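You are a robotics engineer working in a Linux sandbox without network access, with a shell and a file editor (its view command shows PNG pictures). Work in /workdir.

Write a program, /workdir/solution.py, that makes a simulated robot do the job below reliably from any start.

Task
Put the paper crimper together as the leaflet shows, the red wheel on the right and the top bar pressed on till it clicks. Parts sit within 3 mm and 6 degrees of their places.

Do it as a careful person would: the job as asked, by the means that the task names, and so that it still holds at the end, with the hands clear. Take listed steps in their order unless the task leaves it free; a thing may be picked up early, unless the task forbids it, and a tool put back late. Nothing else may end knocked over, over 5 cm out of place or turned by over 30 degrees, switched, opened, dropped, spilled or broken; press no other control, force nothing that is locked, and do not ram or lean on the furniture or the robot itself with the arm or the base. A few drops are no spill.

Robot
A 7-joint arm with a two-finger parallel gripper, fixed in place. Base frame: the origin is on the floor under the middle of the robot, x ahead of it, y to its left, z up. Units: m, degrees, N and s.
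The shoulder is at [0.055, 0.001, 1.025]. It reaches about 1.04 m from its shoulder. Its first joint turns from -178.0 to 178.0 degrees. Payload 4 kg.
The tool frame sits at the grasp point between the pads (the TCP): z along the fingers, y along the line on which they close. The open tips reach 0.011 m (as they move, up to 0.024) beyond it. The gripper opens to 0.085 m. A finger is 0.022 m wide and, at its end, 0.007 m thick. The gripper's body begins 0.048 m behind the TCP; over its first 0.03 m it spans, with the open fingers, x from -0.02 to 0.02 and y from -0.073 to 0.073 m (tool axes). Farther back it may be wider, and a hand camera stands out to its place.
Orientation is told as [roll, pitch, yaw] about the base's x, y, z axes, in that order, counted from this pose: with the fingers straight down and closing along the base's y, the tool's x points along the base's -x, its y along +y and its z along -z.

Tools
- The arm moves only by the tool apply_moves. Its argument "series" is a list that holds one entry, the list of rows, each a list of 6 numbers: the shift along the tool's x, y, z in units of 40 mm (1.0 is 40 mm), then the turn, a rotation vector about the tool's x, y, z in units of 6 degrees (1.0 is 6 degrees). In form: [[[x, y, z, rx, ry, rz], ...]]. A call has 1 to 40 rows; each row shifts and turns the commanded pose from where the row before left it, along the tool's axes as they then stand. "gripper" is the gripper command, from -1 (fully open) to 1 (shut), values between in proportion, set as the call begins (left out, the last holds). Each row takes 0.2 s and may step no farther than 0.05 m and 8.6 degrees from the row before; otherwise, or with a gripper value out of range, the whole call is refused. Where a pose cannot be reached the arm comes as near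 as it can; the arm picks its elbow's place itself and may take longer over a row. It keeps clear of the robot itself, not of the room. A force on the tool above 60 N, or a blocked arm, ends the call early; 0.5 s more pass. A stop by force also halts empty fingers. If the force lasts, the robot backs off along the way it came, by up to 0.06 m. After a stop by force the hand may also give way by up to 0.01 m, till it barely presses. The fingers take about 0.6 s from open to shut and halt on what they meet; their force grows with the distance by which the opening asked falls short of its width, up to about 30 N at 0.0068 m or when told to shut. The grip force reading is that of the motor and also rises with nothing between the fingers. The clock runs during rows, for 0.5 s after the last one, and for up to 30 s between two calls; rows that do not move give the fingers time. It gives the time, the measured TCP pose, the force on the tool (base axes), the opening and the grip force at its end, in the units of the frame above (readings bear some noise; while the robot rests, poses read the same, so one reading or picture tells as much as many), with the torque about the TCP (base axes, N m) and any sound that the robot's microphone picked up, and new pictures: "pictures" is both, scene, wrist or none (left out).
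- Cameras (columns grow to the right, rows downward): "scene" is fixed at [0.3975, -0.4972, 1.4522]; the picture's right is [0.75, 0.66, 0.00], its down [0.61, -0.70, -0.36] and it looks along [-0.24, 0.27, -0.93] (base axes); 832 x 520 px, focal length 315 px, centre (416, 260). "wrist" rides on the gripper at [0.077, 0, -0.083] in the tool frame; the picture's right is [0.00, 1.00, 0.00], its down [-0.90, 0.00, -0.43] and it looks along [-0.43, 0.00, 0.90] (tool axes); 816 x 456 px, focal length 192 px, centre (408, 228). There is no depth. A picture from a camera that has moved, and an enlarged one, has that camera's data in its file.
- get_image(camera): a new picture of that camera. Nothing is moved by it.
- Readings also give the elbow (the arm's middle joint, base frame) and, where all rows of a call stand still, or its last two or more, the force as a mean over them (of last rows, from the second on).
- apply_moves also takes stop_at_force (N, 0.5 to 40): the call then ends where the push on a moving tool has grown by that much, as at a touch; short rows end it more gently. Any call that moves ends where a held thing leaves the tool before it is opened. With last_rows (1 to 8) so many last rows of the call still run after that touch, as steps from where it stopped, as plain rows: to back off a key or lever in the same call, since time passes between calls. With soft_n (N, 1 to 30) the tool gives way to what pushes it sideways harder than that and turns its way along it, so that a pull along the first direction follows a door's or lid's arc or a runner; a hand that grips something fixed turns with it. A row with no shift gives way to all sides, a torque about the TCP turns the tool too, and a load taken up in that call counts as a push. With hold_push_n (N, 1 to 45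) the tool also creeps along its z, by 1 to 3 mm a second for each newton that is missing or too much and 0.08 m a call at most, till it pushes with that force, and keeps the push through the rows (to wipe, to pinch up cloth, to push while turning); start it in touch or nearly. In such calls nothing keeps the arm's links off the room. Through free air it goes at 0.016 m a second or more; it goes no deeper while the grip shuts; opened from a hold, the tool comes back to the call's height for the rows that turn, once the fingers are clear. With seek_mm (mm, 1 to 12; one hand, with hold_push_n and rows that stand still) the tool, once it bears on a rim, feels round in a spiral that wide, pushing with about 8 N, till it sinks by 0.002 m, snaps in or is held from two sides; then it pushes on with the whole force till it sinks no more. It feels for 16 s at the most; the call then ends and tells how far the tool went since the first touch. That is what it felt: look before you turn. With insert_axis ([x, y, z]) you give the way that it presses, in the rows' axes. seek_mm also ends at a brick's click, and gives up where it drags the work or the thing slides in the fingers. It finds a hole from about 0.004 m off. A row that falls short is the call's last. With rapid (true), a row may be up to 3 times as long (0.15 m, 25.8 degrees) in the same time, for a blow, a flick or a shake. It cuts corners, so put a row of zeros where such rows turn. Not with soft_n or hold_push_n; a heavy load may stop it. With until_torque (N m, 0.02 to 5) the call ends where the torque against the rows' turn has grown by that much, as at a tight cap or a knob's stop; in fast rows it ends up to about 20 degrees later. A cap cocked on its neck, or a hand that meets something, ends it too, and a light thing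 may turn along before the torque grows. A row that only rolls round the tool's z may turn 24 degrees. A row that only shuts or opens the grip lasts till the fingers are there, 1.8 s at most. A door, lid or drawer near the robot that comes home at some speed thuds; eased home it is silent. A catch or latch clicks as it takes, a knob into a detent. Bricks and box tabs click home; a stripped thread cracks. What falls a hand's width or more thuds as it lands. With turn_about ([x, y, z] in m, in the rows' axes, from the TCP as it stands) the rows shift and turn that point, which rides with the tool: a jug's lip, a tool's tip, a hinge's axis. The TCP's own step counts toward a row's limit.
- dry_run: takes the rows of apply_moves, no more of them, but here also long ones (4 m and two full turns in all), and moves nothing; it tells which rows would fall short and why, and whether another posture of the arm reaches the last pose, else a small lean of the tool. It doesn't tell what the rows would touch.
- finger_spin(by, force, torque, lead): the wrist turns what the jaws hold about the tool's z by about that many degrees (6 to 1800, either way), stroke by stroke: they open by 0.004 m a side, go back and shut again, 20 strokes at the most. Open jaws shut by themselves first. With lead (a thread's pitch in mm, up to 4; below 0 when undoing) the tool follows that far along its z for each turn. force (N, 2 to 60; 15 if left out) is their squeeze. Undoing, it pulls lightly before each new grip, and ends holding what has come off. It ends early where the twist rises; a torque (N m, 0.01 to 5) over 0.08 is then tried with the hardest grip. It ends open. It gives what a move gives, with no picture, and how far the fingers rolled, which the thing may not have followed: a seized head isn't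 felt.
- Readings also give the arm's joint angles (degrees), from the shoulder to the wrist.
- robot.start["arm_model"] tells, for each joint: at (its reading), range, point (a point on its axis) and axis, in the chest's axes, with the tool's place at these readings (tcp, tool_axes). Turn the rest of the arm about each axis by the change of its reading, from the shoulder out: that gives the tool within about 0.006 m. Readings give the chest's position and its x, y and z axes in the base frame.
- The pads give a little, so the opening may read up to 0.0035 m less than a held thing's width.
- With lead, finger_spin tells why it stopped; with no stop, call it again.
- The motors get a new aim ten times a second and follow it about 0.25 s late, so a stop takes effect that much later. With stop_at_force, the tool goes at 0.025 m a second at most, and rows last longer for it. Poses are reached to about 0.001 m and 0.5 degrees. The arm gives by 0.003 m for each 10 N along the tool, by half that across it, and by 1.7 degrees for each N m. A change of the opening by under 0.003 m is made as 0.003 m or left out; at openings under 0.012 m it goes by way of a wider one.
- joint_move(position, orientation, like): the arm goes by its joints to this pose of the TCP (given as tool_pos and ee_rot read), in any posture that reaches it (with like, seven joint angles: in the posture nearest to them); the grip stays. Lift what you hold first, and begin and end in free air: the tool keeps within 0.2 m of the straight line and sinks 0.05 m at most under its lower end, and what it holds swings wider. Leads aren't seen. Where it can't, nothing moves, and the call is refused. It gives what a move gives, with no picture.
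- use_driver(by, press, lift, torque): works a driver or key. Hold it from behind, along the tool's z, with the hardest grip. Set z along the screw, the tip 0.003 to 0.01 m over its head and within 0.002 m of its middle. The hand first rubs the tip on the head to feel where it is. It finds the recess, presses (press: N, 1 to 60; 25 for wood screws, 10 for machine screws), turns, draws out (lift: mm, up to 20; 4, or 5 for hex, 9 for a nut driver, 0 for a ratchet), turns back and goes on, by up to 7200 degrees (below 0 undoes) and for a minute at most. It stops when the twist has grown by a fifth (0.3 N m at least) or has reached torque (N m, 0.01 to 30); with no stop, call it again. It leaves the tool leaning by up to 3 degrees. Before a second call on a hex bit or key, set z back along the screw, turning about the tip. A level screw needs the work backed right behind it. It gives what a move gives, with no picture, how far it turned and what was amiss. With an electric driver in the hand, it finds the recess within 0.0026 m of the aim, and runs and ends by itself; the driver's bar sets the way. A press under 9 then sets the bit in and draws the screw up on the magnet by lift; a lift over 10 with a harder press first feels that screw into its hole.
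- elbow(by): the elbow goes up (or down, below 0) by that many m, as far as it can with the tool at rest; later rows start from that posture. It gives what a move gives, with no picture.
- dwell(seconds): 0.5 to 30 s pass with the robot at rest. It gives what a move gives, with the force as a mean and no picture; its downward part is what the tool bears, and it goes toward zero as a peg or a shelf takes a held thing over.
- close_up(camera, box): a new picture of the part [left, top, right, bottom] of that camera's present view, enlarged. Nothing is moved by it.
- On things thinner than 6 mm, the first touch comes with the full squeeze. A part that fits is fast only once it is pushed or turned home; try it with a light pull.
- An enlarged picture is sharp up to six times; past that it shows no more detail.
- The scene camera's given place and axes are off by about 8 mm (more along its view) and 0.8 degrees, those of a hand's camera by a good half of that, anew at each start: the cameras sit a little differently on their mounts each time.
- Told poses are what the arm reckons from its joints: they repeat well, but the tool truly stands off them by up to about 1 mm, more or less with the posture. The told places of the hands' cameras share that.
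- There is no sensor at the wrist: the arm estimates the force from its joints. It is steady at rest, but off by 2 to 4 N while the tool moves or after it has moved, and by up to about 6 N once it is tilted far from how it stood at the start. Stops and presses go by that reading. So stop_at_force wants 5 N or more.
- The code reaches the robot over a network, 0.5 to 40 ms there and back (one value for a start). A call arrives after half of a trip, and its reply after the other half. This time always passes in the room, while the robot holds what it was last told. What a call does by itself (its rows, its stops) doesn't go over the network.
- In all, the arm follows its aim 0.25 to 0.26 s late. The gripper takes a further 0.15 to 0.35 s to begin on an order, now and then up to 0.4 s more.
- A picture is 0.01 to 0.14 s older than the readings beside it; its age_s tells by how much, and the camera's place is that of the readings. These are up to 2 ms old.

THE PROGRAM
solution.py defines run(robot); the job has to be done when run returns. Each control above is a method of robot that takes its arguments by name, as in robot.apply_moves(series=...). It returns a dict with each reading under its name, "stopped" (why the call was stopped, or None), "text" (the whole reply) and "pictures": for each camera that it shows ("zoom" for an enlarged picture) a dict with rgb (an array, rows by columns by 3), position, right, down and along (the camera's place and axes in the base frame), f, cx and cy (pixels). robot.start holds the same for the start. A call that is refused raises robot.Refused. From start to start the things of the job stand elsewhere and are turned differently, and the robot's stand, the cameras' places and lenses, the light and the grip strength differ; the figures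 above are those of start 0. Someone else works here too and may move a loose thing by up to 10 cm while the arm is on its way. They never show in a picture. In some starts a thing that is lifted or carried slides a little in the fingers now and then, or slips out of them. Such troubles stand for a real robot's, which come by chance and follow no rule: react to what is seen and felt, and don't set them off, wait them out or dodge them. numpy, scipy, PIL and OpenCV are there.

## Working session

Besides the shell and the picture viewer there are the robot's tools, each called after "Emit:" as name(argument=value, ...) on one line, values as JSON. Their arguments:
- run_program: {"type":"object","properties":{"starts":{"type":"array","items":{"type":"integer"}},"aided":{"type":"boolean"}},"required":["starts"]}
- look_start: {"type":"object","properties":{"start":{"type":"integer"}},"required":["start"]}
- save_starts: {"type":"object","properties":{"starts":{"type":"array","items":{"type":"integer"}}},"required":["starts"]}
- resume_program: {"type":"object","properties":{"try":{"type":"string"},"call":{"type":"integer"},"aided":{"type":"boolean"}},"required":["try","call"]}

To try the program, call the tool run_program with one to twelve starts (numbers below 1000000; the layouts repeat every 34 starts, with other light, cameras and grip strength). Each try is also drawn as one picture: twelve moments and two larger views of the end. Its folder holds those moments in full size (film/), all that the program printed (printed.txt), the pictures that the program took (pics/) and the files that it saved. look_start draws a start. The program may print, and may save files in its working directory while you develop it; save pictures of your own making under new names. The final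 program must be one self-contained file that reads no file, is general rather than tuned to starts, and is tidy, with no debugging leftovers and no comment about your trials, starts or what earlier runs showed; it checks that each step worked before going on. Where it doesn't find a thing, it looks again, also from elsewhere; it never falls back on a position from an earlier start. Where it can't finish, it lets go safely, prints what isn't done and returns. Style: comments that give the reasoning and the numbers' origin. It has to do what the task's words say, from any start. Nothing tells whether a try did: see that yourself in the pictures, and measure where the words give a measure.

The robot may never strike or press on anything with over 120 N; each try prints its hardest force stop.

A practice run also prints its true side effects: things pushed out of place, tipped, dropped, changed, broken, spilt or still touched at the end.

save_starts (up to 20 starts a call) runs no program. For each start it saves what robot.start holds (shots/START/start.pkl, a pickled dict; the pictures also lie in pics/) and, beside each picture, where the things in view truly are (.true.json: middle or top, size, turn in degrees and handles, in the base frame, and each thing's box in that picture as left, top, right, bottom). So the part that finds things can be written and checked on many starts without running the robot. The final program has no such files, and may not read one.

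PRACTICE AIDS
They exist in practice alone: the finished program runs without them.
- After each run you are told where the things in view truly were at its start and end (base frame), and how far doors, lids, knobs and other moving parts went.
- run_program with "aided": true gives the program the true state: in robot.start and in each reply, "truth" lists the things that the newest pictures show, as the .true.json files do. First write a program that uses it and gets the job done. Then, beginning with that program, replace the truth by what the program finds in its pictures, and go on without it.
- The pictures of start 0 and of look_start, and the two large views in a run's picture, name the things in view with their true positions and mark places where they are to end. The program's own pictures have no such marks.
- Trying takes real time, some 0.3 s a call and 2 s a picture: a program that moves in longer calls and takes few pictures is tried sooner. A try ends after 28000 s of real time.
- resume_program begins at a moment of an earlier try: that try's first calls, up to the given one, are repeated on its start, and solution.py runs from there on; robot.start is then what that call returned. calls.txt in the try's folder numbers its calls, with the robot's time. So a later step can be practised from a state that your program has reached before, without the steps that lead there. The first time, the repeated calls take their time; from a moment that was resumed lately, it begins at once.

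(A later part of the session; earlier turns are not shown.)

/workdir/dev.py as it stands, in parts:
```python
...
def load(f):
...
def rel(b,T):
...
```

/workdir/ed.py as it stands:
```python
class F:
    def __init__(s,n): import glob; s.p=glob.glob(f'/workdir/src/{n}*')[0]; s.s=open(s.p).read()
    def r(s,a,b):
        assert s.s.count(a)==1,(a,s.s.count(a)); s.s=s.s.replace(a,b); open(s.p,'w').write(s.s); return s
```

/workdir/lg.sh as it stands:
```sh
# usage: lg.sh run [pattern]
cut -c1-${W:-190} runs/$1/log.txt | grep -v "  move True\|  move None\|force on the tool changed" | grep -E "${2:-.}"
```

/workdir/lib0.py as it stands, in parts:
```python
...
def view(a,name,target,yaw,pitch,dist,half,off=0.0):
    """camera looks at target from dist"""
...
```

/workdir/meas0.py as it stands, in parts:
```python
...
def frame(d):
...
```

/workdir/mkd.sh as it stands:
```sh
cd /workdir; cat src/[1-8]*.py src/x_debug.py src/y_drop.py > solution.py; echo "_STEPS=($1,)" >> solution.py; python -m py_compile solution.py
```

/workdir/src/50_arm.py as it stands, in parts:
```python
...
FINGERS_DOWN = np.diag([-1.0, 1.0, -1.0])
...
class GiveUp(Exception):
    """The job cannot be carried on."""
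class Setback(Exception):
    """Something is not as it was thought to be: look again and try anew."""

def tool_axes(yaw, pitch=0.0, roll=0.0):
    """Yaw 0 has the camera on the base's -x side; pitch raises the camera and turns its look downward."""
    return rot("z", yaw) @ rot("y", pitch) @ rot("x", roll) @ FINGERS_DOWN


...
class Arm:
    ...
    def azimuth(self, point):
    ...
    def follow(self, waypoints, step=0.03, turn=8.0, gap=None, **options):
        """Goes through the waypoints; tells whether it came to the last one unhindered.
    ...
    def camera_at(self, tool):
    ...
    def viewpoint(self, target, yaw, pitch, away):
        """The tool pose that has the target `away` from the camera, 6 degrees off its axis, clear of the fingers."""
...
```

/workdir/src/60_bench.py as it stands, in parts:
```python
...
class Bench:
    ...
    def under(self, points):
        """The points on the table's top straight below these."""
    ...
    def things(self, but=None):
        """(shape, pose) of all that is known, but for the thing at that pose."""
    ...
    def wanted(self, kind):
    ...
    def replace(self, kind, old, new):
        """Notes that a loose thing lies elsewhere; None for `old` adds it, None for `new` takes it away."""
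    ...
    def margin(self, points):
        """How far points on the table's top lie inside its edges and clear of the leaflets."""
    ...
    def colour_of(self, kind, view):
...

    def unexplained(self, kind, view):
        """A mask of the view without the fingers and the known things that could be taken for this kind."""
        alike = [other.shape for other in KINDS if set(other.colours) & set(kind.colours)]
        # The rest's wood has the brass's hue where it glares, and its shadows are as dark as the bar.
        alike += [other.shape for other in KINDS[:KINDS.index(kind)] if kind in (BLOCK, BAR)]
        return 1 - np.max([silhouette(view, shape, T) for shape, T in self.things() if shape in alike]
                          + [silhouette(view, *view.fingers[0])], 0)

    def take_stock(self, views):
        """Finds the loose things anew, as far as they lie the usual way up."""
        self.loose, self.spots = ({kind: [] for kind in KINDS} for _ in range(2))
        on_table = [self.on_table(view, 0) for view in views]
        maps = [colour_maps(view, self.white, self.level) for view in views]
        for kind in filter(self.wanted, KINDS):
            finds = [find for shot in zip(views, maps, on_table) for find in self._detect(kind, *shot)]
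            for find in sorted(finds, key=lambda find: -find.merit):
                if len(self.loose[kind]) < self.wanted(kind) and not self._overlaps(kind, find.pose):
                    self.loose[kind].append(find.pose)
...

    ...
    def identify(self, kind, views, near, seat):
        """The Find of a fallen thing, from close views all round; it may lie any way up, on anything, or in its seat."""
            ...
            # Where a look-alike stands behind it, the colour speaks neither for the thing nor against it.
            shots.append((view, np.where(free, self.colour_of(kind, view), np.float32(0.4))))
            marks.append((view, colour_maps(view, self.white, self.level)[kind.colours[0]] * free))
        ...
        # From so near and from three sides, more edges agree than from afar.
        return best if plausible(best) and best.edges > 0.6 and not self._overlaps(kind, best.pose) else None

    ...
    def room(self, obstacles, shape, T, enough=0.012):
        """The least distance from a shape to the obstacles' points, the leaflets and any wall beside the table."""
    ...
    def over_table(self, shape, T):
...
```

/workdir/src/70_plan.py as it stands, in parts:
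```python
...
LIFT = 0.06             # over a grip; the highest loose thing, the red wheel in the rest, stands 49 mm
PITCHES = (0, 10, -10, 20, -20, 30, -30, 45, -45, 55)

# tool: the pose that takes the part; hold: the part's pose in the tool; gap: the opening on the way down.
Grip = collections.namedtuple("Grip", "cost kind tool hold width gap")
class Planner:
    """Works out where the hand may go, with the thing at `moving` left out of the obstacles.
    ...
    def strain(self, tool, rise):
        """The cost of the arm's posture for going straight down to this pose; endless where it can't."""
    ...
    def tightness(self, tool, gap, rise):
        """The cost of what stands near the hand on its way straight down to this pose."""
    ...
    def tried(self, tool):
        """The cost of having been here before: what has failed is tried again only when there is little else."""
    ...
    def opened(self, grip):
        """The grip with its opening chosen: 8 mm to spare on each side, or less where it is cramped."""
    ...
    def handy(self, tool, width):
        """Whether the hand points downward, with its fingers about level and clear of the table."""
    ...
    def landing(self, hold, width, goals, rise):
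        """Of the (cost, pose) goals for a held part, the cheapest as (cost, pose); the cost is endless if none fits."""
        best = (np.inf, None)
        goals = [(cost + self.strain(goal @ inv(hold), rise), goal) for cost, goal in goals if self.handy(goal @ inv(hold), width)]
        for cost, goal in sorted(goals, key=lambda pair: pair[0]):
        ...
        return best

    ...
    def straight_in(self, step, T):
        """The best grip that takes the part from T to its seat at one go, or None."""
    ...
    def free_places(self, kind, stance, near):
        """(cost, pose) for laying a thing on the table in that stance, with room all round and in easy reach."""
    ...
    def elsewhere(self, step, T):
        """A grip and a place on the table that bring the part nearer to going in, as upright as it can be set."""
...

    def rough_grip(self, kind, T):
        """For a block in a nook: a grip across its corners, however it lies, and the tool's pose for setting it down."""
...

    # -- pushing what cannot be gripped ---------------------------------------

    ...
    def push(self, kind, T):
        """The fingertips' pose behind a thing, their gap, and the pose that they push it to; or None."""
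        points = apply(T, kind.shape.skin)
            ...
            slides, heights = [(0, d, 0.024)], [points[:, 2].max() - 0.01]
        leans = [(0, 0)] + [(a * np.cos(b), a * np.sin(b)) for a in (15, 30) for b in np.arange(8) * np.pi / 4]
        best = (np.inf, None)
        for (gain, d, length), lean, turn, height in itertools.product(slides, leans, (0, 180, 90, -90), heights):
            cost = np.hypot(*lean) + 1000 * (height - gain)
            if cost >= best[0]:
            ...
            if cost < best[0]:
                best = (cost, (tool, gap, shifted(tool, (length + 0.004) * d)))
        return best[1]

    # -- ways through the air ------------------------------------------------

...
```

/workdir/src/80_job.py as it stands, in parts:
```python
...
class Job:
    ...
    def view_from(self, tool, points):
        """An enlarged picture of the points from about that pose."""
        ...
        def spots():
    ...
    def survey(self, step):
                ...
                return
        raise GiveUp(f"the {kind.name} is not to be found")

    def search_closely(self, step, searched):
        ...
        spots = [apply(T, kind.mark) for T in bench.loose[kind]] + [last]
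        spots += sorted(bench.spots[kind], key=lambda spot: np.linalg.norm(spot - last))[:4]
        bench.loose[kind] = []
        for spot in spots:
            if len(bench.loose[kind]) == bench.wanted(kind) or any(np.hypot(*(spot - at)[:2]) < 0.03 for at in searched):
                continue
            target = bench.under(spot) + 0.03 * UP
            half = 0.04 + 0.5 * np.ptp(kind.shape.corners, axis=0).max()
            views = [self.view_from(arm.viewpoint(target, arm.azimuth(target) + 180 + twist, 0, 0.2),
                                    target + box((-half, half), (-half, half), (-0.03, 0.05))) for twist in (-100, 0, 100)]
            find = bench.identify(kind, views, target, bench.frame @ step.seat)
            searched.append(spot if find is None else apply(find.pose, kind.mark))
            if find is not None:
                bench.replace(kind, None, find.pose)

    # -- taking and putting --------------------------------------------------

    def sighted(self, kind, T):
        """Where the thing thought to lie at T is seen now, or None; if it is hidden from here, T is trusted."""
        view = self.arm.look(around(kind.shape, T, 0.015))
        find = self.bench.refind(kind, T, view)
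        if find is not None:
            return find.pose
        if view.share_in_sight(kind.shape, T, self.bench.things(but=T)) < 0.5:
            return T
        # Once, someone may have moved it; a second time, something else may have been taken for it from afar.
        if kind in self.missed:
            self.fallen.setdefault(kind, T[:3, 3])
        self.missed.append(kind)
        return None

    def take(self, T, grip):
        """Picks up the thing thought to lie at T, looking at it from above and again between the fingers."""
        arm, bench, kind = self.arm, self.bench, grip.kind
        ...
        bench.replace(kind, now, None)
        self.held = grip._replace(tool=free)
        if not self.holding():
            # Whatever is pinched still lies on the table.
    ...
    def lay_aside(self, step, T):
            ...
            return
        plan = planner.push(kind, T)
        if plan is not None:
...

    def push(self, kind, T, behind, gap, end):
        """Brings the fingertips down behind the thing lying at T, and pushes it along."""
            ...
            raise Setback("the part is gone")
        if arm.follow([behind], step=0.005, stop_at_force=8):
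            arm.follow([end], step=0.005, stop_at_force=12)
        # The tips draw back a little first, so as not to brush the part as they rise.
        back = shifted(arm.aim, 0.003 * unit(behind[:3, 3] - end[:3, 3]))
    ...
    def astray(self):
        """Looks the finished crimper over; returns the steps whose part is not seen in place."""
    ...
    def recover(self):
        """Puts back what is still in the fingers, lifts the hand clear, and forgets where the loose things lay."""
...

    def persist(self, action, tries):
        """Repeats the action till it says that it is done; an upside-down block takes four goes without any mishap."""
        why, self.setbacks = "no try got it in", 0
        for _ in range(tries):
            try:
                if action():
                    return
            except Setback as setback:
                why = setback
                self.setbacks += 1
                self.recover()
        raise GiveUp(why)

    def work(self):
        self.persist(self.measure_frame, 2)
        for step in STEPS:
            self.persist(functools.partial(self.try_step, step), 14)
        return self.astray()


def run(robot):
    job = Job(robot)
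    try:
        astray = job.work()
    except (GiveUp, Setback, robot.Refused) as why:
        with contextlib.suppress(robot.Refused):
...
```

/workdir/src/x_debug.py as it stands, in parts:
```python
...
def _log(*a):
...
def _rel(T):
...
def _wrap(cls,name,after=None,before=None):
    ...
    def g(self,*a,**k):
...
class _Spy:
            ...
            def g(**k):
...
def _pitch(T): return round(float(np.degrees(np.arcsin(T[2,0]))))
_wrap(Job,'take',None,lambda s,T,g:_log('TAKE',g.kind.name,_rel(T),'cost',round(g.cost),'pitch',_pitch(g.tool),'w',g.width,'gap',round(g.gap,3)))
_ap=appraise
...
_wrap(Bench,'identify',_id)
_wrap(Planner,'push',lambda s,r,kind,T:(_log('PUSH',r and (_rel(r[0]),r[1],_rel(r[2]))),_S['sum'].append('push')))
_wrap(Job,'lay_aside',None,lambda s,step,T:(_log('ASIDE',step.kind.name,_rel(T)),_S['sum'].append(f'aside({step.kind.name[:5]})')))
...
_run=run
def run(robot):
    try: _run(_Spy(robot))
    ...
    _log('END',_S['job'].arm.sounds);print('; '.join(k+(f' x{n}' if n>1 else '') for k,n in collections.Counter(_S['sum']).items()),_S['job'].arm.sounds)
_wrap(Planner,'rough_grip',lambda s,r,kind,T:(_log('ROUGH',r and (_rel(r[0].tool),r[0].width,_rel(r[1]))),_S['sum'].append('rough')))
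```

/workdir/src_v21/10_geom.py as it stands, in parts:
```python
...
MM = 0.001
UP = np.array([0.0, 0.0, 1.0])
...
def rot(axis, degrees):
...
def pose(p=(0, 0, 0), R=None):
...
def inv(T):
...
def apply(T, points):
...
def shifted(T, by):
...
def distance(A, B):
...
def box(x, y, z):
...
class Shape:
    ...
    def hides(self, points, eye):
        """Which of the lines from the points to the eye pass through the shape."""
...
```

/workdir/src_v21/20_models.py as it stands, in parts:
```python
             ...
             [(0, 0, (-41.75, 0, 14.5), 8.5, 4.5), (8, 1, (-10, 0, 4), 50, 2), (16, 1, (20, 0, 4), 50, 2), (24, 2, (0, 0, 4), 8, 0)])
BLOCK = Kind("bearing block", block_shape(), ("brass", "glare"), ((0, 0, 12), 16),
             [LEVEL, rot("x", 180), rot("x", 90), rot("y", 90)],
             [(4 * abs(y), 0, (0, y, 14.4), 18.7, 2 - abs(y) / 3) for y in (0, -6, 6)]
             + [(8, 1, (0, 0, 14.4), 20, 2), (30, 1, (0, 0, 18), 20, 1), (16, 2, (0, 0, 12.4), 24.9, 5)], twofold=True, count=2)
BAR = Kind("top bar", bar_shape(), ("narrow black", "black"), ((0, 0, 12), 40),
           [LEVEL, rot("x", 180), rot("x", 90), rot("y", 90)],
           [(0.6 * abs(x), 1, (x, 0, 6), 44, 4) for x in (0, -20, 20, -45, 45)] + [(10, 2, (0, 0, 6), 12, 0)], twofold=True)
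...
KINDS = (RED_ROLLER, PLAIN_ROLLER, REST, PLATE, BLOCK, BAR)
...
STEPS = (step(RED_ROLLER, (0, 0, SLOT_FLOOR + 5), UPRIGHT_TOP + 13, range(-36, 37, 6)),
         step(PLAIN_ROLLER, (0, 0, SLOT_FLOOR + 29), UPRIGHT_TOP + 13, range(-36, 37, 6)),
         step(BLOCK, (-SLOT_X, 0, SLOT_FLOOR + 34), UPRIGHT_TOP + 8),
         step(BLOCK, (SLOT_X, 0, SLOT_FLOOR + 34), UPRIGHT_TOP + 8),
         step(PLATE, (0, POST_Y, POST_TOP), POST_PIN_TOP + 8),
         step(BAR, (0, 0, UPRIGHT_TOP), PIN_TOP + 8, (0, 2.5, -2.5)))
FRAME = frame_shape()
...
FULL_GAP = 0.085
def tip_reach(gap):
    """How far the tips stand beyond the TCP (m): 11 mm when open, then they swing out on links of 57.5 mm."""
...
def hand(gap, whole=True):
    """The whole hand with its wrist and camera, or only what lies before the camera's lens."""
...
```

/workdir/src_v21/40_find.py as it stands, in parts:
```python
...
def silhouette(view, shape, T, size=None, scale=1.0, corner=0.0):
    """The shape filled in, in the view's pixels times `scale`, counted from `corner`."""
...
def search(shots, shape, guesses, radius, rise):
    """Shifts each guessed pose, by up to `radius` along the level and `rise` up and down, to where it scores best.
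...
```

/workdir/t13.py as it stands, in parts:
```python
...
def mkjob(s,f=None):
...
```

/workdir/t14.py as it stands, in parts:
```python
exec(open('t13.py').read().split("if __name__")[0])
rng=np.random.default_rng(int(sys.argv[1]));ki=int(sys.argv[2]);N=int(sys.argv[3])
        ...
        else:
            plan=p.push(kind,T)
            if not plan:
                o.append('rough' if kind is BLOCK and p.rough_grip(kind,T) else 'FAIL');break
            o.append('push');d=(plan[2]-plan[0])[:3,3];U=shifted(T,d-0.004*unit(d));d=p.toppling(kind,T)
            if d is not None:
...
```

```bash
cd /workdir && W=200 sh lg.sh 022_start2 IDENT | cut -c1-130 | sed -n 2,6p; for s in 4 5; do echo == $s; W=250 sh lg.sh 022_start$s "DROP|IDENT|TAKE|SETBACK|PUSH|ROUGH|refind.*None|PUT" | sed -n '/DROP/,$p' | sed 's/bearing block //; s/^\[[0-9]*s c[0-9]*\] //; s/IDENT \[[^]]*\]/ID/' | cut -c1-130 | awk '!s[substr($0,1,28)]++' | head -36 | tail -n +5; done; W=200 sh lg.sh 022_start5 "IDENT feed|DROP feed" | head -3 | cut -c1-170
```

```text
[177s c93] IDENT bearing block [-36.4 -24.5 30.0|0.0 -0.0 45.0] e0.73 c0.62 s0.82 [-35.8 -29.5 7.9|-0.2 0.1 152.4] ['d20', 'd21', 
[280s c158] IDENT bearing block [-28.2 -42.3 30.0|0.0 -0.0 45.0] e0.82 c0.70 s0.86 [-39.0 -27.9 7.8|0.2 -0.3 -44.2] ['d32', 'd33',
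[367s c211] IDENT bearing block [-28.9 -41.0 30.0|0.0 -0.0 45.0] e0.67 c0.70 s0.84 [-38.7 -27.3 7.7|-0.9 0.0 135.7] ['d39', 'd40',
[454s c273] IDENT bearing block [-40.0 -24.4 30.0|0.0 -0.0 45.0] e0.75 c0.71 s0.81 [-39.6 -27.3 8.1|-0.1 -0.3 136.8] ['d46', 'd47'
[552s c341] IDENT bearing block [-40.0 -24.3 30.0|0.0 -0.0 45.0] e0.80 c0.71 s0.81 [-39.4 -27.3 7.7|0.2 -0.1 -43.6] ['d53', 'd54',
== 4
TAKE [6.9 -178.7 10.5|90.0 -0.0 -135.2] cost 62 pitch 45 w 0.0187 gap 0.035
PUT [50.0 -140.0 0.0|0.0 0.0 -90.0] short 0.1
TAKE [50.0 -140.0 0.0|0.0 0.0 -90.0] cost 17 pitch 0 w 0.0187 gap 0.035
PUT [-55.8 -0.2 63.1|-0.0 0.0 0.0] short 0.2
TAKE [-39.3 -100.4 10.0|83.4 90.0 0.0] cost 8 pitch 0 w 0.02 gap 0.036
PUT [-50.0 -140.0 9.4|0.0 90.0 0.0] short 0.6
TAKE [-50.0 -140.0 9.4|0.0 90.0 0.0] cost 58 pitch -45 w 0.02 gap 0.036
PUT [-50.0 -140.0 0.0|0.0 0.0 0.0] short 1.2
TAKE [-50.0 -140.0 0.0|0.0 0.0 0.0] cost 15 pitch 0 w 0.0187 gap 0.035
DROP [41.4 -15.5 128.4|-0.2 -0.4 -0.2]
ID e0.66 c0.96 s0.89 [-9.2 -28.7 18.0|73.4 -87.7 43.0] ['d47', 'd48', 'd49']
PUSH None
ROUGH None
SETBACK there is no way to take the bearing block
ID e0.67 c0.96 s0.89 [-9.0 -28.7 17.8|-21.8 88.8 -84.9] ['d52', 'd53', 'd54']
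ID e0.67 c0.97 s0.89 [-8.7 -28.4 18.1|25.7 -88.8 91.1] ['d57', 'd58', 'd59']
ID e0.71 c0.96 s0.89 [-9.1 -28.7 17.7|61.2 -87.5 55.5] ['d62', 'd63', 'd64']
ID e0.64 c0.96 s0.89 [-8.9 -28.7 17.6|19.5 -88.3 97.2] ['d67', 'd68', 'd69']
ID e0.67 c0.96 s0.89 [-8.8 -28.4 17.9|-17.9 88.1 -81.3] ['d72', 'd73', 'd74']
ID e0.75 c0.84 s0.95 [-8.9 -28.6 18.0|-64.3 89.5 -127.4] ['d77', 'd78', 'd79']
ID e0.63 c0.96 s0.89 [-9.1 -28.5 17.9|25.8 -88.4 90.9] ['d82', 'd83', 'd84']
ID None ['d87', 'd88', 'd89']
ID e0.62 c0.96 s0.89 [-9.2 -28.5 17.7|79.8 -87.6 36.5] ['d90', 'd91', 'd92']
ID e0.63 c0.96 s0.89 [-8.8 -28.5 17.8|21.2 -88.6 95.6] ['d95', 'd96', 'd97']
ID e0.65 c0.96 s0.89 [-9.0 -28.5 18.3|-16.9 88.7 -80.3] ['d100', 'd101', 'd102']
== 5
TAKE [-102.7 -17.0 0.8|-0.0 -0.0 -145.8] cost 12 pitch 0 w 0.02 gap 0.036
PUT [-100.0 -120.0 0.0|0.0 0.0 60.0] short -0.1
TAKE [-100.0 -120.0 0.0|0.0 0.0 60.0] cost 27 pitch 10 w 0.0187 gap 0.035
PUT [-56.0 0.1 62.7|-0.0 0.0 -0.0] short 0.4
PUSH ('[36.9 -79.2 35.8|-180.0 0.0 29.7]', np.float64(0.0017502751088385015), '[-36.1 -120.8 35.8|-180.0 0.0 29.7]')
ID e0.75 c0.64 s1.00 [-45.6 -127.0 10.4|90.0 0.0 -60.1] ['d35', 'd36', 'd37']
TAKE [-45.6 -127.0 10.4|90.0 0.0 -60.1] cost 101 pitch 55 w 0.0187 gap 0.035
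DROP [27.6 -30.8 129.7|11.2 26.9 -154.4]
ID e0.66 c0.72 s0.93 [-7.0 -43.0 19.6|-152.9 89.6 -125.7] ['d42', 'd43', 'd44']
PUSH None
ROUGH ('[22.5 -53.9 39.7|-180.0 -55.0 134.7]', np.float64(0.027973890623273157), '[-103.6 -133.3 29.7|180.0 -55.0 -0.0]')
TAKE [-7.0 -43.0 19.6|-152.9 89.6 -125.7] cost 98 pitch 55 w 0.027973890623273157 gap 0.033
SETBACK the part was not lifted
ID e0.66 c0.76 s0.94 [-5.8 -42.6 19.6|-95.3 86.6 -62.5] ['d49', 'd50', 'd51']
ROUGH ('[23.1 -52.3 39.3|-180.0 -55.0 134.7]', np.float64(0.02745767825468748), '[-102.3 -133.7 29.7|180.0 -55.0 0.0]')
TAKE [-5.8 -42.6 19.6|-95.3 86.6 -62.5] cost 140 pitch 55 w 0.02745767825468748 gap 0.032
ID e0.68 c0.76 s0.93 [-5.5 -41.7 18.7|-91.4 -89.6 -54.7] ['d56', 'd57', 'd58']
ROUGH ('[23.1 -50.9 39.0|-180.0 -55.0 134.7]', np.float64(0.02704211645054888), '[-101.6 -133.8 29.7|180.0 -55.0 -0.0]')
TAKE [-5.5 -41.7 18.7|-91.4 -89.6 -54.7] cost 180 pitch 55 w 0.02704211645054888 gap 0.032
ID e0.66 c0.72 s0.91 [-4.4 -41.1 19.8|-132.6 89.6 -95.0] ['d63', 'd64', 'd65']
ROUGH ('[23.9 -49.9 40.0|-180.0 -55.0 134.7]', np.float64(0.02649304954531806), '[-101.2 -133.9 29.8|180.0 -55.0 -0.0]')
TAKE [-4.4 -41.1 19.8|-132.6 89.6 -95.0] cost 223 pitch 55 w 0.02649304954531806 gap 0.031
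ID e0.70 c0.75 s0.89 [-4.0 -41.0 18.5|-19.6 -89.8 -121.9] ['d70', 'd71', 'd72']
ROUGH ('[23.9 -49.3 38.9|-180.0 -55.0 134.7]', np.float64(0.026296204928448974), '[-70.9 -140.7 29.8|180.0 -55.0 150.0]')
TAKE [-4.0 -41.0 18.5|-19.6 -89.8 -121.9] cost 263 pitch 55 w 0.026296204928448974 gap 0.031
ID e0.63 c0.77 s0.87 [-3.7 -40.3 18.2|114.6 -89.7 105.3] ['d77', 'd78', 'd79']
ROUGH ('[24.0 -48.4 38.5|-180.0 -55.0 134.7]', np.float64(0.026015429390744527), '[-71.1 -140.5 29.8|180.0 -55.0 150.0]')
TAKE [-3.7 -40.3 18.2|114.6 -89.7 105.3] cost 307 pitch 55 w 0.026015429390744527 gap 0.031
ID e0.71 c0.70 s1.00 [-99.6 -139.2 10.2|-54.2 90.0 0.0] ['d84', 'd85', 'd86']
TAKE [-99.6 -139.2 10.2|-54.2 90.0 0.0] cost 9 pitch 0 w 0.02 gap 0.036
PUT [-100.0 -140.0 9.4|0.0 90.0 0.0] short -0.1
TAKE [-100.0 -140.0 9.4|0.0 90.0 0.0] cost 57 pitch -45 w 0.02 gap 0.036
[1133s c620] DROP feed plate [-0.2 -48.3 93.2|0.1 0.0 -0.2]
[1166s c683] IDENT feed plate [-506.7 -42.6 30.0|0.0 0.0 44.7] None ['d105', 'd106', 'd107']
[1211s c743] IDENT feed plate [-41.8 -48.2 30.0|0.0 0.0 44.7] e0.68 c0.91 s1.00 [-4.0 -78.0 28.1|-51.6 3.5 -83.4] ['d108', 'd109', 'd110']
```

```bash
cd /workdir && sed -n 20,40p dev.py; cat t17.py; ls runs/022_start5/k*ident.pkl | sed -n 12,16p; python tile.py v/a.png 3 0.6 runs/022_start5/d108_ident.jpg runs/022_start5/d109_ident.jpg runs/022_start5/d110_ident.jpg
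```

```text
def load(f):
    d=pickle.load(open(f,'rb'));b=Bench(d['frame']);b.white=d['white'];b.edges=d['edges'];b.clutter=d['clutter']
    if 'leaflets' in d: b.leaflets=d['leaflets']
    else:
        b.edges={k:pose(a,rot('z',heading(o))) for k,(a,o) in b.edges.items()};b.leaflets=b.edges.pop(90)@pose((0,-.45,0),rot('z',-90))
    b.loose={BYNAME[k]:v for k,v in d['loose'].items()};b.fitted=[(BYNAME[k],T) for k,T in d['fitted']]
    vs=[]
    for q,m,t,g in d['views']:
        q=dict(q);q['rgb']=cv2.imdecode(q['png'],1);v=View(q,m,t,g);v.raw=q['rgb'];vs.append(v)
    d['bench']=b;d['v']=vs
    if 'kind' in d: d['kind']=BYNAME[d['kind']]
    if 'grip' in d: d['grip']=Grip(*d['grip'])._replace(kind=d['kind']) if len(d['grip'])==6 else Grip(d['grip'][0],d['kind'],*d['grip'][1:])
    return d
def rel(b,T):
    D=inv(b.frame)@T
    return '[%.1f %.1f %.1f|%.1f %.1f %.1f]'%(*(D[:3,3]*1000),*Rotation.from_matrix(D[:3,:3]).as_euler('xyz',degrees=True))
import warnings;warnings.filterwarnings('ignore')
exec(open('dev.py').read())
names={'plain roller':'plain fluted roller'}
os_=settle;F=[]
def settle(*a,**k):
    f=os_(*a,**k);F.append(f);return f
for f in sys.argv[1:]:
    d=load(f);b=d['bench'];kind=d['kind'];F.clear()
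    t0=time.time();r=b.identify(kind,d['v'],d['near'],d['seat'])
    best=r or max(F,key=lambda f:f.merit);c=apply(best.pose,(kind.shape.corners.min(0)+kind.shape.corners.max(0))/2)
    e=[(round(np.linalg.norm(np.array(t['centre'])-c)*1000),t['tilt']) for t in d['truth'] or [] if t['name']==names.get(kind.name,kind.name)]
    print(f[5:-10],kind.name[:5],'OK' if r else 'none',np.round(best[:4],2),rel(b,best.pose),e,f'{time.time()-t0:.0f}s',flush=True)
runs/022_start5/k150_ident.pkl
runs/022_start5/k155_ident.pkl
runs/022_start5/k158_ident.pkl
runs/022_start5/k163_ident.pkl
runs/022_start5/k166_ident.pkl
```

View /workdir/v/a.png

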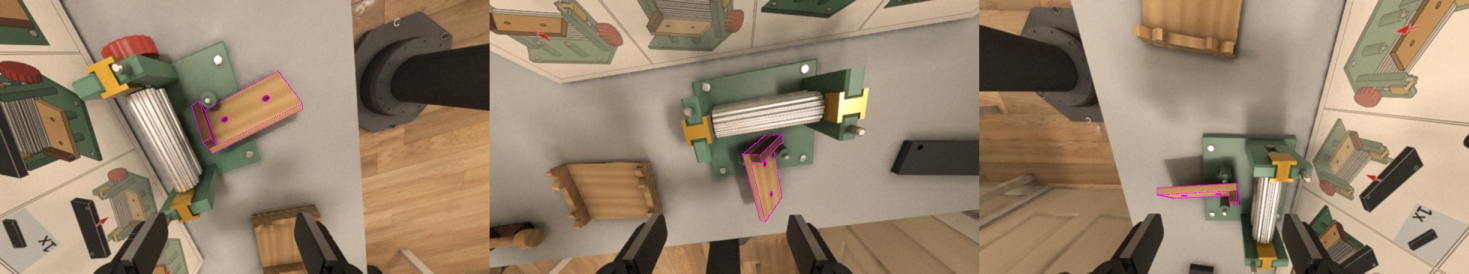

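```bash
cd /workdir && python - <<'E'
from ed import F
import re
f=F('70')
a=f.s.index('    def rough_grip(self');b=f.s.index('    # -- pushing what cannot')
f.r(f.s[a:b],'''    def rough_grips(self, kind, T):
        """Grips across whatever comes between the pads, corners too, the cheapest first; room is not yet tested."""
        points, found = apply(T, kind.shape.skin), []
        length = np.ptp(kind.shape.corners[:, 0])
        for yaw, pitch, roll in itertools.product(range(0, 360, 15), PITCHES[:-1], (0, 18, -18)):
            R = tool_axes(yaw, pitch, roll)
            skew = np.degrees(np.arccos(min(1, np.abs(R[:, 1] @ T[:3, :3]).max())))
            for along, aside, past in itertools.product((0, -0.3, 0.3), (0, -6, 6), (4, -4)):
                tips = points.mean(0) + along * length * T[:3, 0] + R @ (aside, 0, past) * MM
                x, y, z = ((points - tips) @ R).T
                # The pads are 22 mm wide, and should cover 4 mm of the thing at least.
                y, z = (value[(np.abs(x) < 0.011) & (z < 0)] for value in (y, z))
                if len(z) and z.min() < -0.004 and np.ptp(y) < FULL_GAP - 0.016:
                    tool = pose(tips + R @ (0, (y.min() + y.max()) / 2, -tip_reach(np.ptp(y))), R)
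                    cost = abs(pitch) + 0.3 * skew + 30 * abs(along) + 2 * abs(aside) - past + self.tried(tool)
                    found.append(Grip(cost + self.strain(tool, LIFT), kind, tool, inv(tool) @ T, np.ptp(y), None))
        return sorted((grip for grip in found if grip.cost < np.inf), key=lambda grip: grip.cost)

    def fishing(self, kind, T):
        """For a thing in a nook: (cost, rough grip, the tool's pose for setting it down in the open), or None."""
        best = None
        for grip in self.rough_grips(kind, T):
            if best and grip.cost >= best.cost:
                break
            if self.handy(grip.tool, grip.width) and self.room(grip.tool, grip.width + 6 * MM) > MM:
                grip = self.opened(grip)
                best = grip if grip.cost < (best.cost if best else np.inf) else best
        if best is None:
            return None
        # The tips must not come lower than they are now, or than the thing does.
        lowest = min(self.bench.over_table(kind.shape, T), self.bench.over_table(hand(best.width), best.tool) - 2 * MM)
        stance = pose(UP * (T[2, 3] - self.bench.level - lowest), T[:3, :3])
        place = self.landing(best.hold, best.width, self.free_places(kind, stance, T[:3, 3])[:100], LIFT)[1]
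        return None if place is None else (best.cost, best, place @ inv(best.hold))

''')
f.r('''        """The fingertips' pose behind a thing, their gap, and the pose that they push it to; or None."""''','''        """(cost, the fingertips' pose behind a thing, their gap, the pose that they push it to), or None."""''')
f.r('''        best = (np.inf, None)
        for (gain, d, length), lean''','''        best = (np.inf,)
        for (gain, d, length), lean''')
f.r('''                best = (cost, (tool, gap, shifted(tool, (length + 0.004) * d)))
        return best[1]''','''                best = (cost, tool, gap, shifted(tool, (length + 0.004) * d))
        return best if best[0] < np.inf else None''')
f=F('80')
a=f.s.index('''        plan = planner.push(kind, T)''');b=f.s.index('    def push(self, kind')
f.r(f.s[a:b],'''        pushing, fishing = planner.push(kind, T), Planner(self.arm, self.bench, T, spare=5).fishing(kind, T)
        # A block is quickly fished out; a larger part is safer pushed.
        if pushing and not (fishing and fishing[0] + (-40 if kind is BLOCK else 40) < pushing[0]):
            self.push(kind, T, *pushing[1:])
        elif not fishing:
            raise Setback(f"there is no way to take the {kind.name}")
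        elif self.take(T, fishing[1], rough=True):
            # How it sits in the fingers is not known, so it is set down by touch and then looked for anew.
            self.held = self.held._replace(tool=fishing[2])
            self.recover()

''')
f.r("    def take(self, T, grip):","    def take(self, T, grip, rough=False):")
f.r('''        self.held = grip._replace(tool=free)
''','''        # Taken across its corners, a thing turns square to the pads; none is thinner than 8 mm.
        self.held = grip._replace(tool=free, width=max(arm.gap, 0.008) if rough else grip.width)
''')
s=open('src/x_debug.py').read()
s=s.replace("r and (_rel(r[0]),r[1],_rel(r[2]))),_S['sum'].append('push'))","r and (round(r[0]),_rel(r[1]),r[2],_rel(r[3]))))")
s=s[:s.index("_wrap(Planner,'rough_grip'")]+'''_wrap(Planner,'fishing',lambda s,r,kind,T:_log('ROUGH',r and (round(r[0]),_rel(r[1].tool@pose(R=FINGERS_DOWN)),round(r[1].width,4),_rel(r[2]))))
_wrap(Job,'push',None,lambda *a:_S['sum'].append('push'))
'''
s=s.replace("lambda s,T,g:_log('TAKE',","lambda s,T,g,rough=False:(rough and _S['sum'].append('rough')) or _log('TAKE',")
open('src/x_debug.py','w').write(s)
s=open('t14.py').read().replace('''            plan=p.push(kind,T)
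            if not plan:
                o.append('rough' if kind is BLOCK and p.rough_grip(kind,T) else 'FAIL');break
''','''            plan=p.push(kind,T);fi=Planner(j.arm,b,T,5).fishing(kind,T)
            if not (plan and not (fi and fi[0]+(-40 if kind is BLOCK else 40)<plan[0])):
                o.append('rough' if fi else 'FAIL');break
            plan=plan[1:]
''')
open('t14.py','w').write(s)
E
cat > t24.py <<'E'
exec(open('t13.py').read().split("if __name__")[0])
for f in sys.argv[1:]:
    s=int(f.split('start')[1].split('/')[0]);d=load(f);j=mkjob(s,f);b=j.bench;kind=d['kind']
    t0=time.time();r=b.identify(kind,d['v'],d['near'],d['seat'])
    if r is None: print(f,None);continue
    T=r.pose;b.replace(kind,None,T);t1=time.time();p=Planner(j.arm,b,T);step=STEPS[len(b.fitted)]
    fi=Planner(j.arm,b,T,5).fishing(kind,T);pu=p.push(kind,T)
    print(f[5:],np.round(r[1:4],2),rel(b,T),'in' if p.straight_in(step,T) else 'aside' if p.elsewhere(step,T) else '-','push',pu and round(pu[0]),'fish',fi and (round(fi[0]),rel(b,fi[1].tool@pose(R=FINGERS_DOWN)),round(fi[1].width,3),round(fi[1].gap,3)),f'{t1-t0:.0f}s {time.time()-t1:.0f}s',flush=True)
E
(OMP_NUM_THREADS=1 python t24.py runs/022_start5/k110_ident.pkl runs/022_start4/k49_ident.pkl runs/022_start7/k22_ident.pkl runs/016_start9/k46_ident.pkl > mc_a.txt 2>&1 &); OMP_NUM_THREADS=1 python t17.py runs/022_start7/k32_ident.pkl runs/022_start7/k35_ident.pkl runs/022_start7/k45_ident.pkl runs/022_start4/k89_ident.pkl runs/022_start0/k38_ident.pkl runs/022_start6/k3*_ident.pkl; sleep 100; cat mc_a.txt
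```

```text
022_start7/k32 beari none [1.24 0.59 0.82 0.83] [22.5 -36.9 17.7|165.3 88.5 -88.4] [(247, 0), (1, 90)] 33s
022_start7/k35 beari none [1.18 0.58 0.69 0.83] [22.4 -37.1 18.1|168.1 -87.6 117.4] [(247, 0), (1, 90)] 36s
022_start7/k45 beari none [1.17 0.52 0.8  0.81] [22.8 -37.0 17.4|124.4 -86.9 162.3] [(98, 0), (0, 90)] 36s
022_start4/k89 beari none [0.78 0.24 0.48 1.  ] [-538.0 -63.5 10.6|34.9 -37.5 141.2] [(525, 90), (479, 0)] 38s
022_start0/k38 beari none [1.16 0.64 0.44 1.  ] [104.2 -138.0 18.0|10.1 -89.7 -45.1] [(208, 1), (1, 90)] 35s
022_start5/k110_ident.pkl [0.68 0.91 1.  ] [-4.0 -78.0 28.1|-51.6 3.5 -83.4] - push None fish (21, '[-7.6 -71.1 51.7|-0.0 0.0 -90.3]', np.float64(0.028), np.float64(0.044)) 47s 4s
022_start4/k49_ident.pkl [0.66 0.96 0.89] [-9.2 -28.7 18.0|73.4 -87.7 43.0] - push None fish (65, '[-2.6 -56.2 48.5|-18.0 -0.0 -179.9]', np.float64(0.013), np.float64(0.029)) 39s 29s
022_start7/k22_ident.pkl [0.65 0.83 0.86] [22.4 -37.0 17.9|120.1 87.7 -134.6] - push None fish (76, '[19.5 -38.6 42.3|-0.0 20.0 -90.0]', np.float64(0.023), np.float64(0.039)) 39s 27s
016_start9/k46_ident.pkl [0.88 0.84 0.7 ] [-0.4 -30.1 31.7|-89.6 -0.2 4.9] - push None fish None 57s 20sTraceback (most recent call last):
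  File "/workdir/t17.py", line 7, in <module>
    d=load(f);b=d['bench'];kind=d['kind'];F.clear()
  File "<string>", line 21, in load
FileNotFoundError: [Errno 2] No such file or directory: 'runs/022_start6/k3*_ident.pkl'
```

```bash
cd /workdir && python - <<'E'
from ed import F
f=F('70')
f.r('''        leans = [(0, 0)] + [(a * np.cos(b), a * np.sin(b)) for a in (15, 30) for b in np.arange(8) * np.pi / 4]
        best = (np.inf,)
        for (gain, d, length), lean, turn, height in itertools.product(slides, leans, (0, 180, 90, -90), heights):''','''        best = (np.inf,)
        for (gain, d, length), lean, turn, height in itertools.product(slides, LEANS, (0, 180, 90, -90), heights):''')
f.r('''PITCHES = (0, 10, -10, 20, -20, 30, -30, 45, -45, 55)
''','''PITCHES = (0, 10, -10, 20, -20, 30, -30, 45, -45, 55)
LEANS = [(0, 0)] + [(a * np.cos(b), a * np.sin(b)) for a in (15, 30) for b in np.arange(8) * np.pi / 4]   # pitch, roll
''')
f.r('''    # -- ways through the air''','''    def drag(self, kind, T):
        """Like `push`, for a thing with no room behind it: the shut tips press on its top and draw it 20 mm along."""
        points, others, best = apply(T, kind.shape.skin), cKDTree(self.obstacles), (np.inf,)
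        upper = points[points[:, 2] > points[:, 2].max() - 0.004]
        top = upper[np.linalg.norm(upper - upper.mean(0), axis=1).argmin()]
        for bearing, lean, turn in itertools.product(range(0, 360, 30), LEANS, (0, 180, 90, -90)):
            by, R = 0.02 * rot("z", bearing)[:, 0], tool_axes(bearing + turn, *lean)
            room = np.minimum(others.query(upper + by)[0], self.bench.margin(self.bench.under(upper + by)))
            # The arm gives by 3 mm for 10 N, so an aim 2 to 3 mm too low makes a light pressure.
            tool = pose(top + 0.15 * by - tip_reach(0) * R[:, 2] - 0.002 * UP, R)
            end = shifted(tool, by - MM * UP)
            cost = np.hypot(*lean) - 5 * np.minimum(room, 0.03).mean() / MM + self.tried(tool) + self.strain(tool, LIFT)
            for T in (tool, end):
                cost += self.tightness(T, 0, LIFT) / 2 if cost < best[0] else 0
            if cost < best[0]:
                best = (cost, tool, 0.0, end)
        return best if best[0] < np.inf else None

    # -- ways through the air''')
f=F('50')
f.r('''def tool_axes(''','''class Impasse(Setback):
    """From what has been seen there is no way on; new pictures may still show one."""


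def tool_axes(''')
f=F('80')
a=f.s.index('''        pushing, fishing = planner.push''');b=f.s.index('''        elif self.take(T, fishing[1]''')
f.r(f.s[a:b],'''        careful = Planner(self.arm, self.bench, T, spare=5)
        fishing = careful.fishing(kind, T)
        pushing = planner.push(kind, T) or (None if fishing and fishing[0] < 120 else careful.drag(kind, T))
        # A block is quickly fished out; a larger part is safer pushed.
        if pushing and not (fishing and fishing[0] + (-40 if kind is BLOCK else 40) < pushing[0]):
            self.push(kind, T, *pushing[1:])
        elif not fishing:
            raise Impasse(f"there is no way to take the {kind.name}")
''')
f.r('''        if arm.follow([behind], step=0.005, stop_at_force=8):
''','''        arm.follow([behind], step=0.005, stop_at_force=8)
        if distance(arm.aim, behind) < 0.004:
''')
f.r('''        raise GiveUp(f"the {kind.name} is not to be found")''','''        raise Impasse(f"the {kind.name} is not to be found")''')
a=f.s.index('''    def persist(''');b=f.s.index('''def run(robot)''')
f.r(f.s[a:b],'''    def persist(self, action, tries):
        """Repeats the action till it says that it is done, or has come to nothing three times."""
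        why, impasses, self.setbacks = "no try got it in", 0, 0
        for _ in range(tries):
            try:
                if action():
                    return
            except Setback as setback:
                why = setback
                impasses += isinstance(setback, Impasse)
                if impasses == 3:
                    break
                self.setbacks += 1
                self.recover()
        raise GiveUp(why)

    def work(self):
        self.persist(self.measure_frame, 2)
        for step in STEPS:
            # A fallen block takes up to four moves to get it in, and may fall more than once.
            self.persist(functools.partial(self.try_step, step), 30)
        return self.astray()


''')
f.r('''        spots += sorted(bench.spots[kind], key=lambda spot: np.linalg.norm(spot - last))[:4]
        bench.loose[kind] = []
        for spot in spots:
            if len(bench.loose[kind]) == bench.wanted(kind) or any(np.hypot(*(spot - at)[:2]) < 0.03 for at in searched):
                continue
''','''        spots += sorted(bench.spots[kind], key=lambda spot: np.linalg.norm(spot - last))
        bench.loose[kind] = []
        # Parts lie, and fall, within 0.4 m of the frame; farther off are the things of other jobs.
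        fresh = (spot for spot in spots if np.hypot(*(spot - bench.frame[:3, 3])[:2]) < 0.45
                 and all(np.hypot(*(spot - at)[:2]) > 0.03 for at in searched))
        for spot in itertools.islice(fresh, 4):
''')
f.r('''            views = [self.view_from(arm.viewpoint(target, arm.azimuth(target) + 180 + twist, 0, 0.2),
                                    target + box((-half, half), (-half, half), (-0.03, 0.05))) for twist in (-100, 0, 100)]
''','''            views = [self.view_from(tool, target + box((-half, half), (-half, half), (-0.03, 0.05)))
                     for tool in self.viewpoints(target)]
''')
f.r('''                bench.replace(kind, None, find.pose)

''','''                bench.replace(kind, None, find.pose)
            if len(bench.loose[kind]) == bench.wanted(kind):
                break

    def viewpoints(self, target):
        """Poses for a look at the target from three sides, the ones from which the work hides least of it."""
        arm, chosen = self.arm, []
        points = target + box(*[(-0.015, 0, 0.015)] * 2, [-0.01])
        work = [(FRAME, self.bench.frame)] + [(kind.shape, T) for kind, T in self.bench.fitted]

        def hidden(tool):
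            return sum(shape.hides(apply(inv(T), points), (inv(T) @ arm.camera_at(tool))[:3, 3]).sum() for shape, T in work)

        for twists in ((-100, -135, -65), (0, 30, -30), (100, 135, 65)):
            # Among equals, each setback brings another one to the front.
            chosen.append(min((arm.viewpoint(target, arm.azimuth(target) + 180 + twist, pitch, 0.2)
                               for pitch in (0, 20) for twist in np.roll(twists, self.setbacks)), key=hidden))
        return chosen

''')
f=F('60')
a=f.s.index('''    def unexplained(''');b=f.s.index('''    def take_stock(''')
f.r(f.s[a:b],'''    def unexplained(self, kind, view):
        """A map of the view that is 0 on the fingers and on the known things of this kind's colour."""
        weights = {other.shape: 1.0 for other in KINDS if set(other.colours) & set(kind.colours)}
        # Wood has the brass's hue where it glares, though a block may also lie on it. Shadows are as dark as the bar.
        if kind in (BLOCK, BAR):
            weights.update({other.shape: 0.5 if kind is BLOCK else 1.0 for other in KINDS[:KINDS.index(kind)]})
        masks = [weights[shape] * silhouette(view, shape, T) for shape, T in self.things() if shape in weights]
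        return 1 - np.max(masks + [silhouette(view, *view.fingers[0])], 0).astype(np.float32)

''')
f.r("np.where(free, self.colour_of(kind, view), np.float32(0.4))","free * self.colour_of(kind, view) + 0.4 * (1 - free)")
f.r("best.edges > 0.6 and","best.edges > 0.5 and")
s=open('src/x_debug.py').read()
s+='''_wrap(Planner,'drag',lambda s,r,kind,T:(_log('DRAG',r and (round(r[0]),_rel(r[1]@pose(R=FINGERS_DOWN)),_rel(r[3]@pose(R=FINGERS_DOWN)))),_S['sum'].append('drag')))
'''
open('src/x_debug.py','w').write(s)
s=open('t24.py').read().replace("f'{t1-t0:.0f}s","'drag',(lambda g:g and (round(g[0]),rel(b,g[1]@pose(R=FINGERS_DOWN)),rel(b,g[3])))(Planner(j.arm,b,T,5).drag(kind,T)),f'{t1-t0:.0f}s")
open('t24.py','w').write(s)
E
cat t16.py; (OMP_NUM_THREADS=1 python t24.py runs/022_start4/k49_ident.pkl  runs/016_start9/k46_ident.pkl runs/022_start0/k38_ident.pkl > mc_a.txt 2>&1 &); grep -c "IDENT.*None" runs/01[6-9]*/log.txt runs/02*/log.txt | grep -v ":0" | tr '\n' ' '; sleep 230; cat mc_a.txt
```

```text
exec(open('dev.py').read())
def pic(f):
    d=json.load(open(f+'.json'));d['rgb']=cv2.imread(f+'.png')[:,:,::-1];return d
for run in sys.argv[1:]:
    fs=sorted(glob.glob(run+'/k*stock*'))
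    if not fs: continue
    s=int(run.split('start')[1]);d=load(fs[0]);b0=d['bench'];b=Bench(b0.frame);b.white=b0.white
    v=d['v'][0];cit=inv(v.tool)@v.told;mount=difference(v.told,v.camera)
    p=pic(sorted(glob.glob(run+'/pics/*wrist.png'))[1][:-4]);w=View(p,mount);w=View(p,mount,w.told@inv(cit),0.085)
    E=lambda:('%.0f %.0f %.0f'%(*apply(inv(b.frame),b.leaflets[:3,3])[:2]*1000,heading(b.leaflets[:3,0])-heading(b.frame[:3,0])),[int(distance(b.frame,a)*1000) for a in b.edges.values()])
    b.note_edges(w);e0=E();log=[];od=b._detect
    def det(kind,*a):
        for f in od(kind,*a): log.append((kind,f));yield f
    b._detect=det;b.take_stock(d['v'])
    L=[t for t in truth(s) if t['name']=='crimper leaflet'];tl=''
    if L: T=pose(L[0]['centre'],rot('z',L[0]['yaw']))@pose((.21,-.0825,0));tl='true %.0f %.0f'%tuple(apply(inv(b.frame),T[:3,3])[:2]*1000)
    print(s,[rel(b,T) for T in b.loose[REST]],' '.join('%s%.0f/%.0f'%(k.name[:2],f.edges*100,f.colour*100) for k in KINDS for T in b.loose[k] for kk,f in log if f.pose is T),len(b.clutter))
runs/016_start25/log.txt:1 runs/016_start28/log.txt:4 runs/016_start9/log.txt:6 runs/022_start0/log.txt:6 runs/022_start3/log.txt:2 runs/022_start4/log.txt:1 runs/022_start5/log.txt:13 runs/022_start6/log.txt:1 runs/022_start7/log.txt:4 022_start4/k49_ident.pkl [0.66 0.96 0.89] [-9.2 -28.7 18.0|73.4 -87.7 43.0] - push None fish (65, '[-2.6 -56.2 48.5|-18.0 -0.0 -179.9]', np.float64(0.013), np.float64(0.029)) drag (-40, '[-1.7 -43.8 46.6|0.0 -0.0 -164.9]', '[3.5 -63.1 45.6|180.0 0.0 15.1]') 44s 31s
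016_start9/k46_ident.pkl [0.88 0.84 0.7 ] [-0.4 -30.1 31.7|-89.6 -0.2 4.9] - push None fish None drag (-62, '[-2.9 -26.2 79.0|0.0 -0.0 -104.9]', '[-8.0 -45.5 78.0|180.0 0.0 75.1]') 50s 19s
022_start0/k38_ident.pkl [0.63 0.69 1.  ] [104.2 -138.0 18.0|7.3 -89.7 -42.3] aside push 749 fish (-1, '[93.8 -130.8 37.8|0.0 -0.0 -120.3]', np.float64(0.026), np.float64(0.042)) drag (-105, '[94.6 -132.4 46.6|0.0 -0.0 -135.3]', '[108.7 -146.7 45.6|180.0 0.0 44.7]') 29s 5s
```

```bash
cd /workdir && python - <<'E'
from ed import F
f=F('70')
f.r('''        length = np.ptp(kind.shape.corners[:, 0])
        for yaw, pitch, roll''','''        length, thinnest = np.ptp(kind.shape.corners[:, 0]), min(pinch[3] for pinch in kind.pinches) * MM
        for yaw, pitch, roll''')
f.r('''                # The pads are 22 mm wide, and should cover 4 mm of the thing at least.''','''                # The pads are 22 mm wide. They should cover 4 mm of the thing at least, and more than a corner.''')
f.r("z.min() < -0.004 and np.ptp(y) < FULL_GAP - 0.016","z.min() < -0.004 and 0.9 * thinnest < np.ptp(y) < FULL_GAP - 0.016")
f.r("1000 * (height - gain)","1000 * (height - heights[0] - gain)")
import re,glob
L=[]
for f in sorted(glob.glob('runs/016*/log.txt')+glob.glob('runs/022*/log.txt')):
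    seen=set()
    for l in open(f):
        m=re.search(r"IDENT .*?\[(-?[\d.]+) (-?[\d.]+).* None .*'d(\d+)'\]",l)
        if m and abs(float(m.group(1)))<450:
            key=(round(float(m.group(1))/20),round(float(m.group(2))/20))
            if key not in seen: seen.add(key);L.append(f.replace('log.txt','k%s_ident.pkl'%m.group(3)))
open('nones.txt','w').write('\n'.join(L));print(len(L))
E
(OMP_NUM_THREADS=1 python t17.py $(awk 'NR%2' nones.txt) > mc_a.txt 2>&1 &); OMP_NUM_THREADS=1 python t17.py $(awk 'NR%2==0' nones.txt) 2>&1 | cut -c1-150; sleep 40; cut -c1-150 mc_a.txt
```

```text
16
016_start28/k42 top b none [1.09 0.44 0.77 0.88] [12.9 49.9 27.9|-89.9 -18.4 -174.5] [(261, 0)] 32s
016_start28/k48 top b none [1.03 0.4  0.67 1.  ] [2.5 37.1 40.9|89.8 -3.6 176.9] [(273, 0)] 30s
016_start9/k43 feed  OK [1.37 0.76 0.8  0.71] [-0.8 -28.5 31.5|-86.1 -0.0 5.0] [(2, 90)] 45s
016_start9/k49 feed  OK [1.4  0.77 0.84 0.7 ] [-1.1 -30.4 32.0|-90.3 0.2 4.6] [(1, 90)] 51s
022_start0/k22 beari none [0.82 0.26 0.57 0.92] [78.3 -115.0 28.8|82.8 -67.5 51.7] [(232, 0), (15, 90)] 40s
022_start3/k22 beari none [0.98 0.85 0.12 0.25] [-13.8 -5.2 51.5|-90.3 -14.8 -90.1] [(96, 0), (1107, 90)] 40s
022_start6/k46 beari none [0.79 0.44 0.26 0.77] [-87.4 -59.5 19.2|-171.1 -62.3 -10.3] [(302, 90), (88, 1)] 30s
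022_start7/k35 beari OK [1.18 0.59 0.69 0.84] [22.4 -36.8 17.6|111.4 -89.0 174.7] [(247, 0), (1, 90)] 38s
016_start25/k07 red-w none [0.97 0.31 0.72 1.  ] [-88.0 101.3 -42.8|166.6 -41.2 -14.5] [(226, 90)] 20s
016_start28/k45 top b none [1.02 0.38 0.72 0.94] [3.2 40.7 28.2|-89.8 6.5 -5.2] [(271, 0)] 32s
016_start28/k51 top b none [1.01 0.36 0.74 0.94] [-7.7 44.3 50.6|113.1 -3.6 5.5] [(284, 0)] 31s
016_start9/k46 feed  OK [1.51 0.88 0.84 0.7 ] [-0.4 -30.1 31.7|-89.6 -0.2 4.9] [(2, 90)] 49s
016_start9/k52 feed  none [1.11 0.35 0.91 1.  ] [-398.7 -117.5 6.6|107.3 3.6 -1.4] [(412, 90)] 49s
022_start0/k38 beari OK [1.28 0.63 0.69 1.  ] [104.2 -138.0 18.0|7.3 -89.7 -42.3] [(208, 1), (1, 90)] 39s
022_start3/k36 beari none [0.79 0.43 0.26 0.78] [-54.2 6.5 105.0|-160.5 0.1 -177.2] [(17, 1), (1102, 90)] 39s
022_start7/k32 beari OK [1.24 0.59 0.82 0.83] [22.5 -36.9 17.7|164.8 88.5 -88.8] [(247, 0), (1, 90)] 37s
```

```bash
cd /workdir && cat > t25.py <<'E'
exec(open('dev.py').read())
for run in sys.argv[1:]:
    fs=sorted(glob.glob(run+'/k*stock*'))
    if not fs: continue
    d=load(fs[0]);b=d['bench'];old=b.loose;b.take_stock(d['v']);bad=[]
    for k in KINDS:
        if len(old[k])!=len(b.loose[k]) or any(min(distance(T,U) for U in old[k])>0.003 for T in b.loose[k]): bad.append((k.name,[rel(b,T) for T in old[k]],[rel(b,T) for T in b.loose[k]]))
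    print(run[5:],bad or 'same',flush=True)
E
(OMP_NUM_THREADS=1 nohup python t25.py runs/018_* runs/019_* runs/021_* > reg.txt 2>&1 &); sh mkd.sh 2,3,4,5
```

```text
(no output)
```

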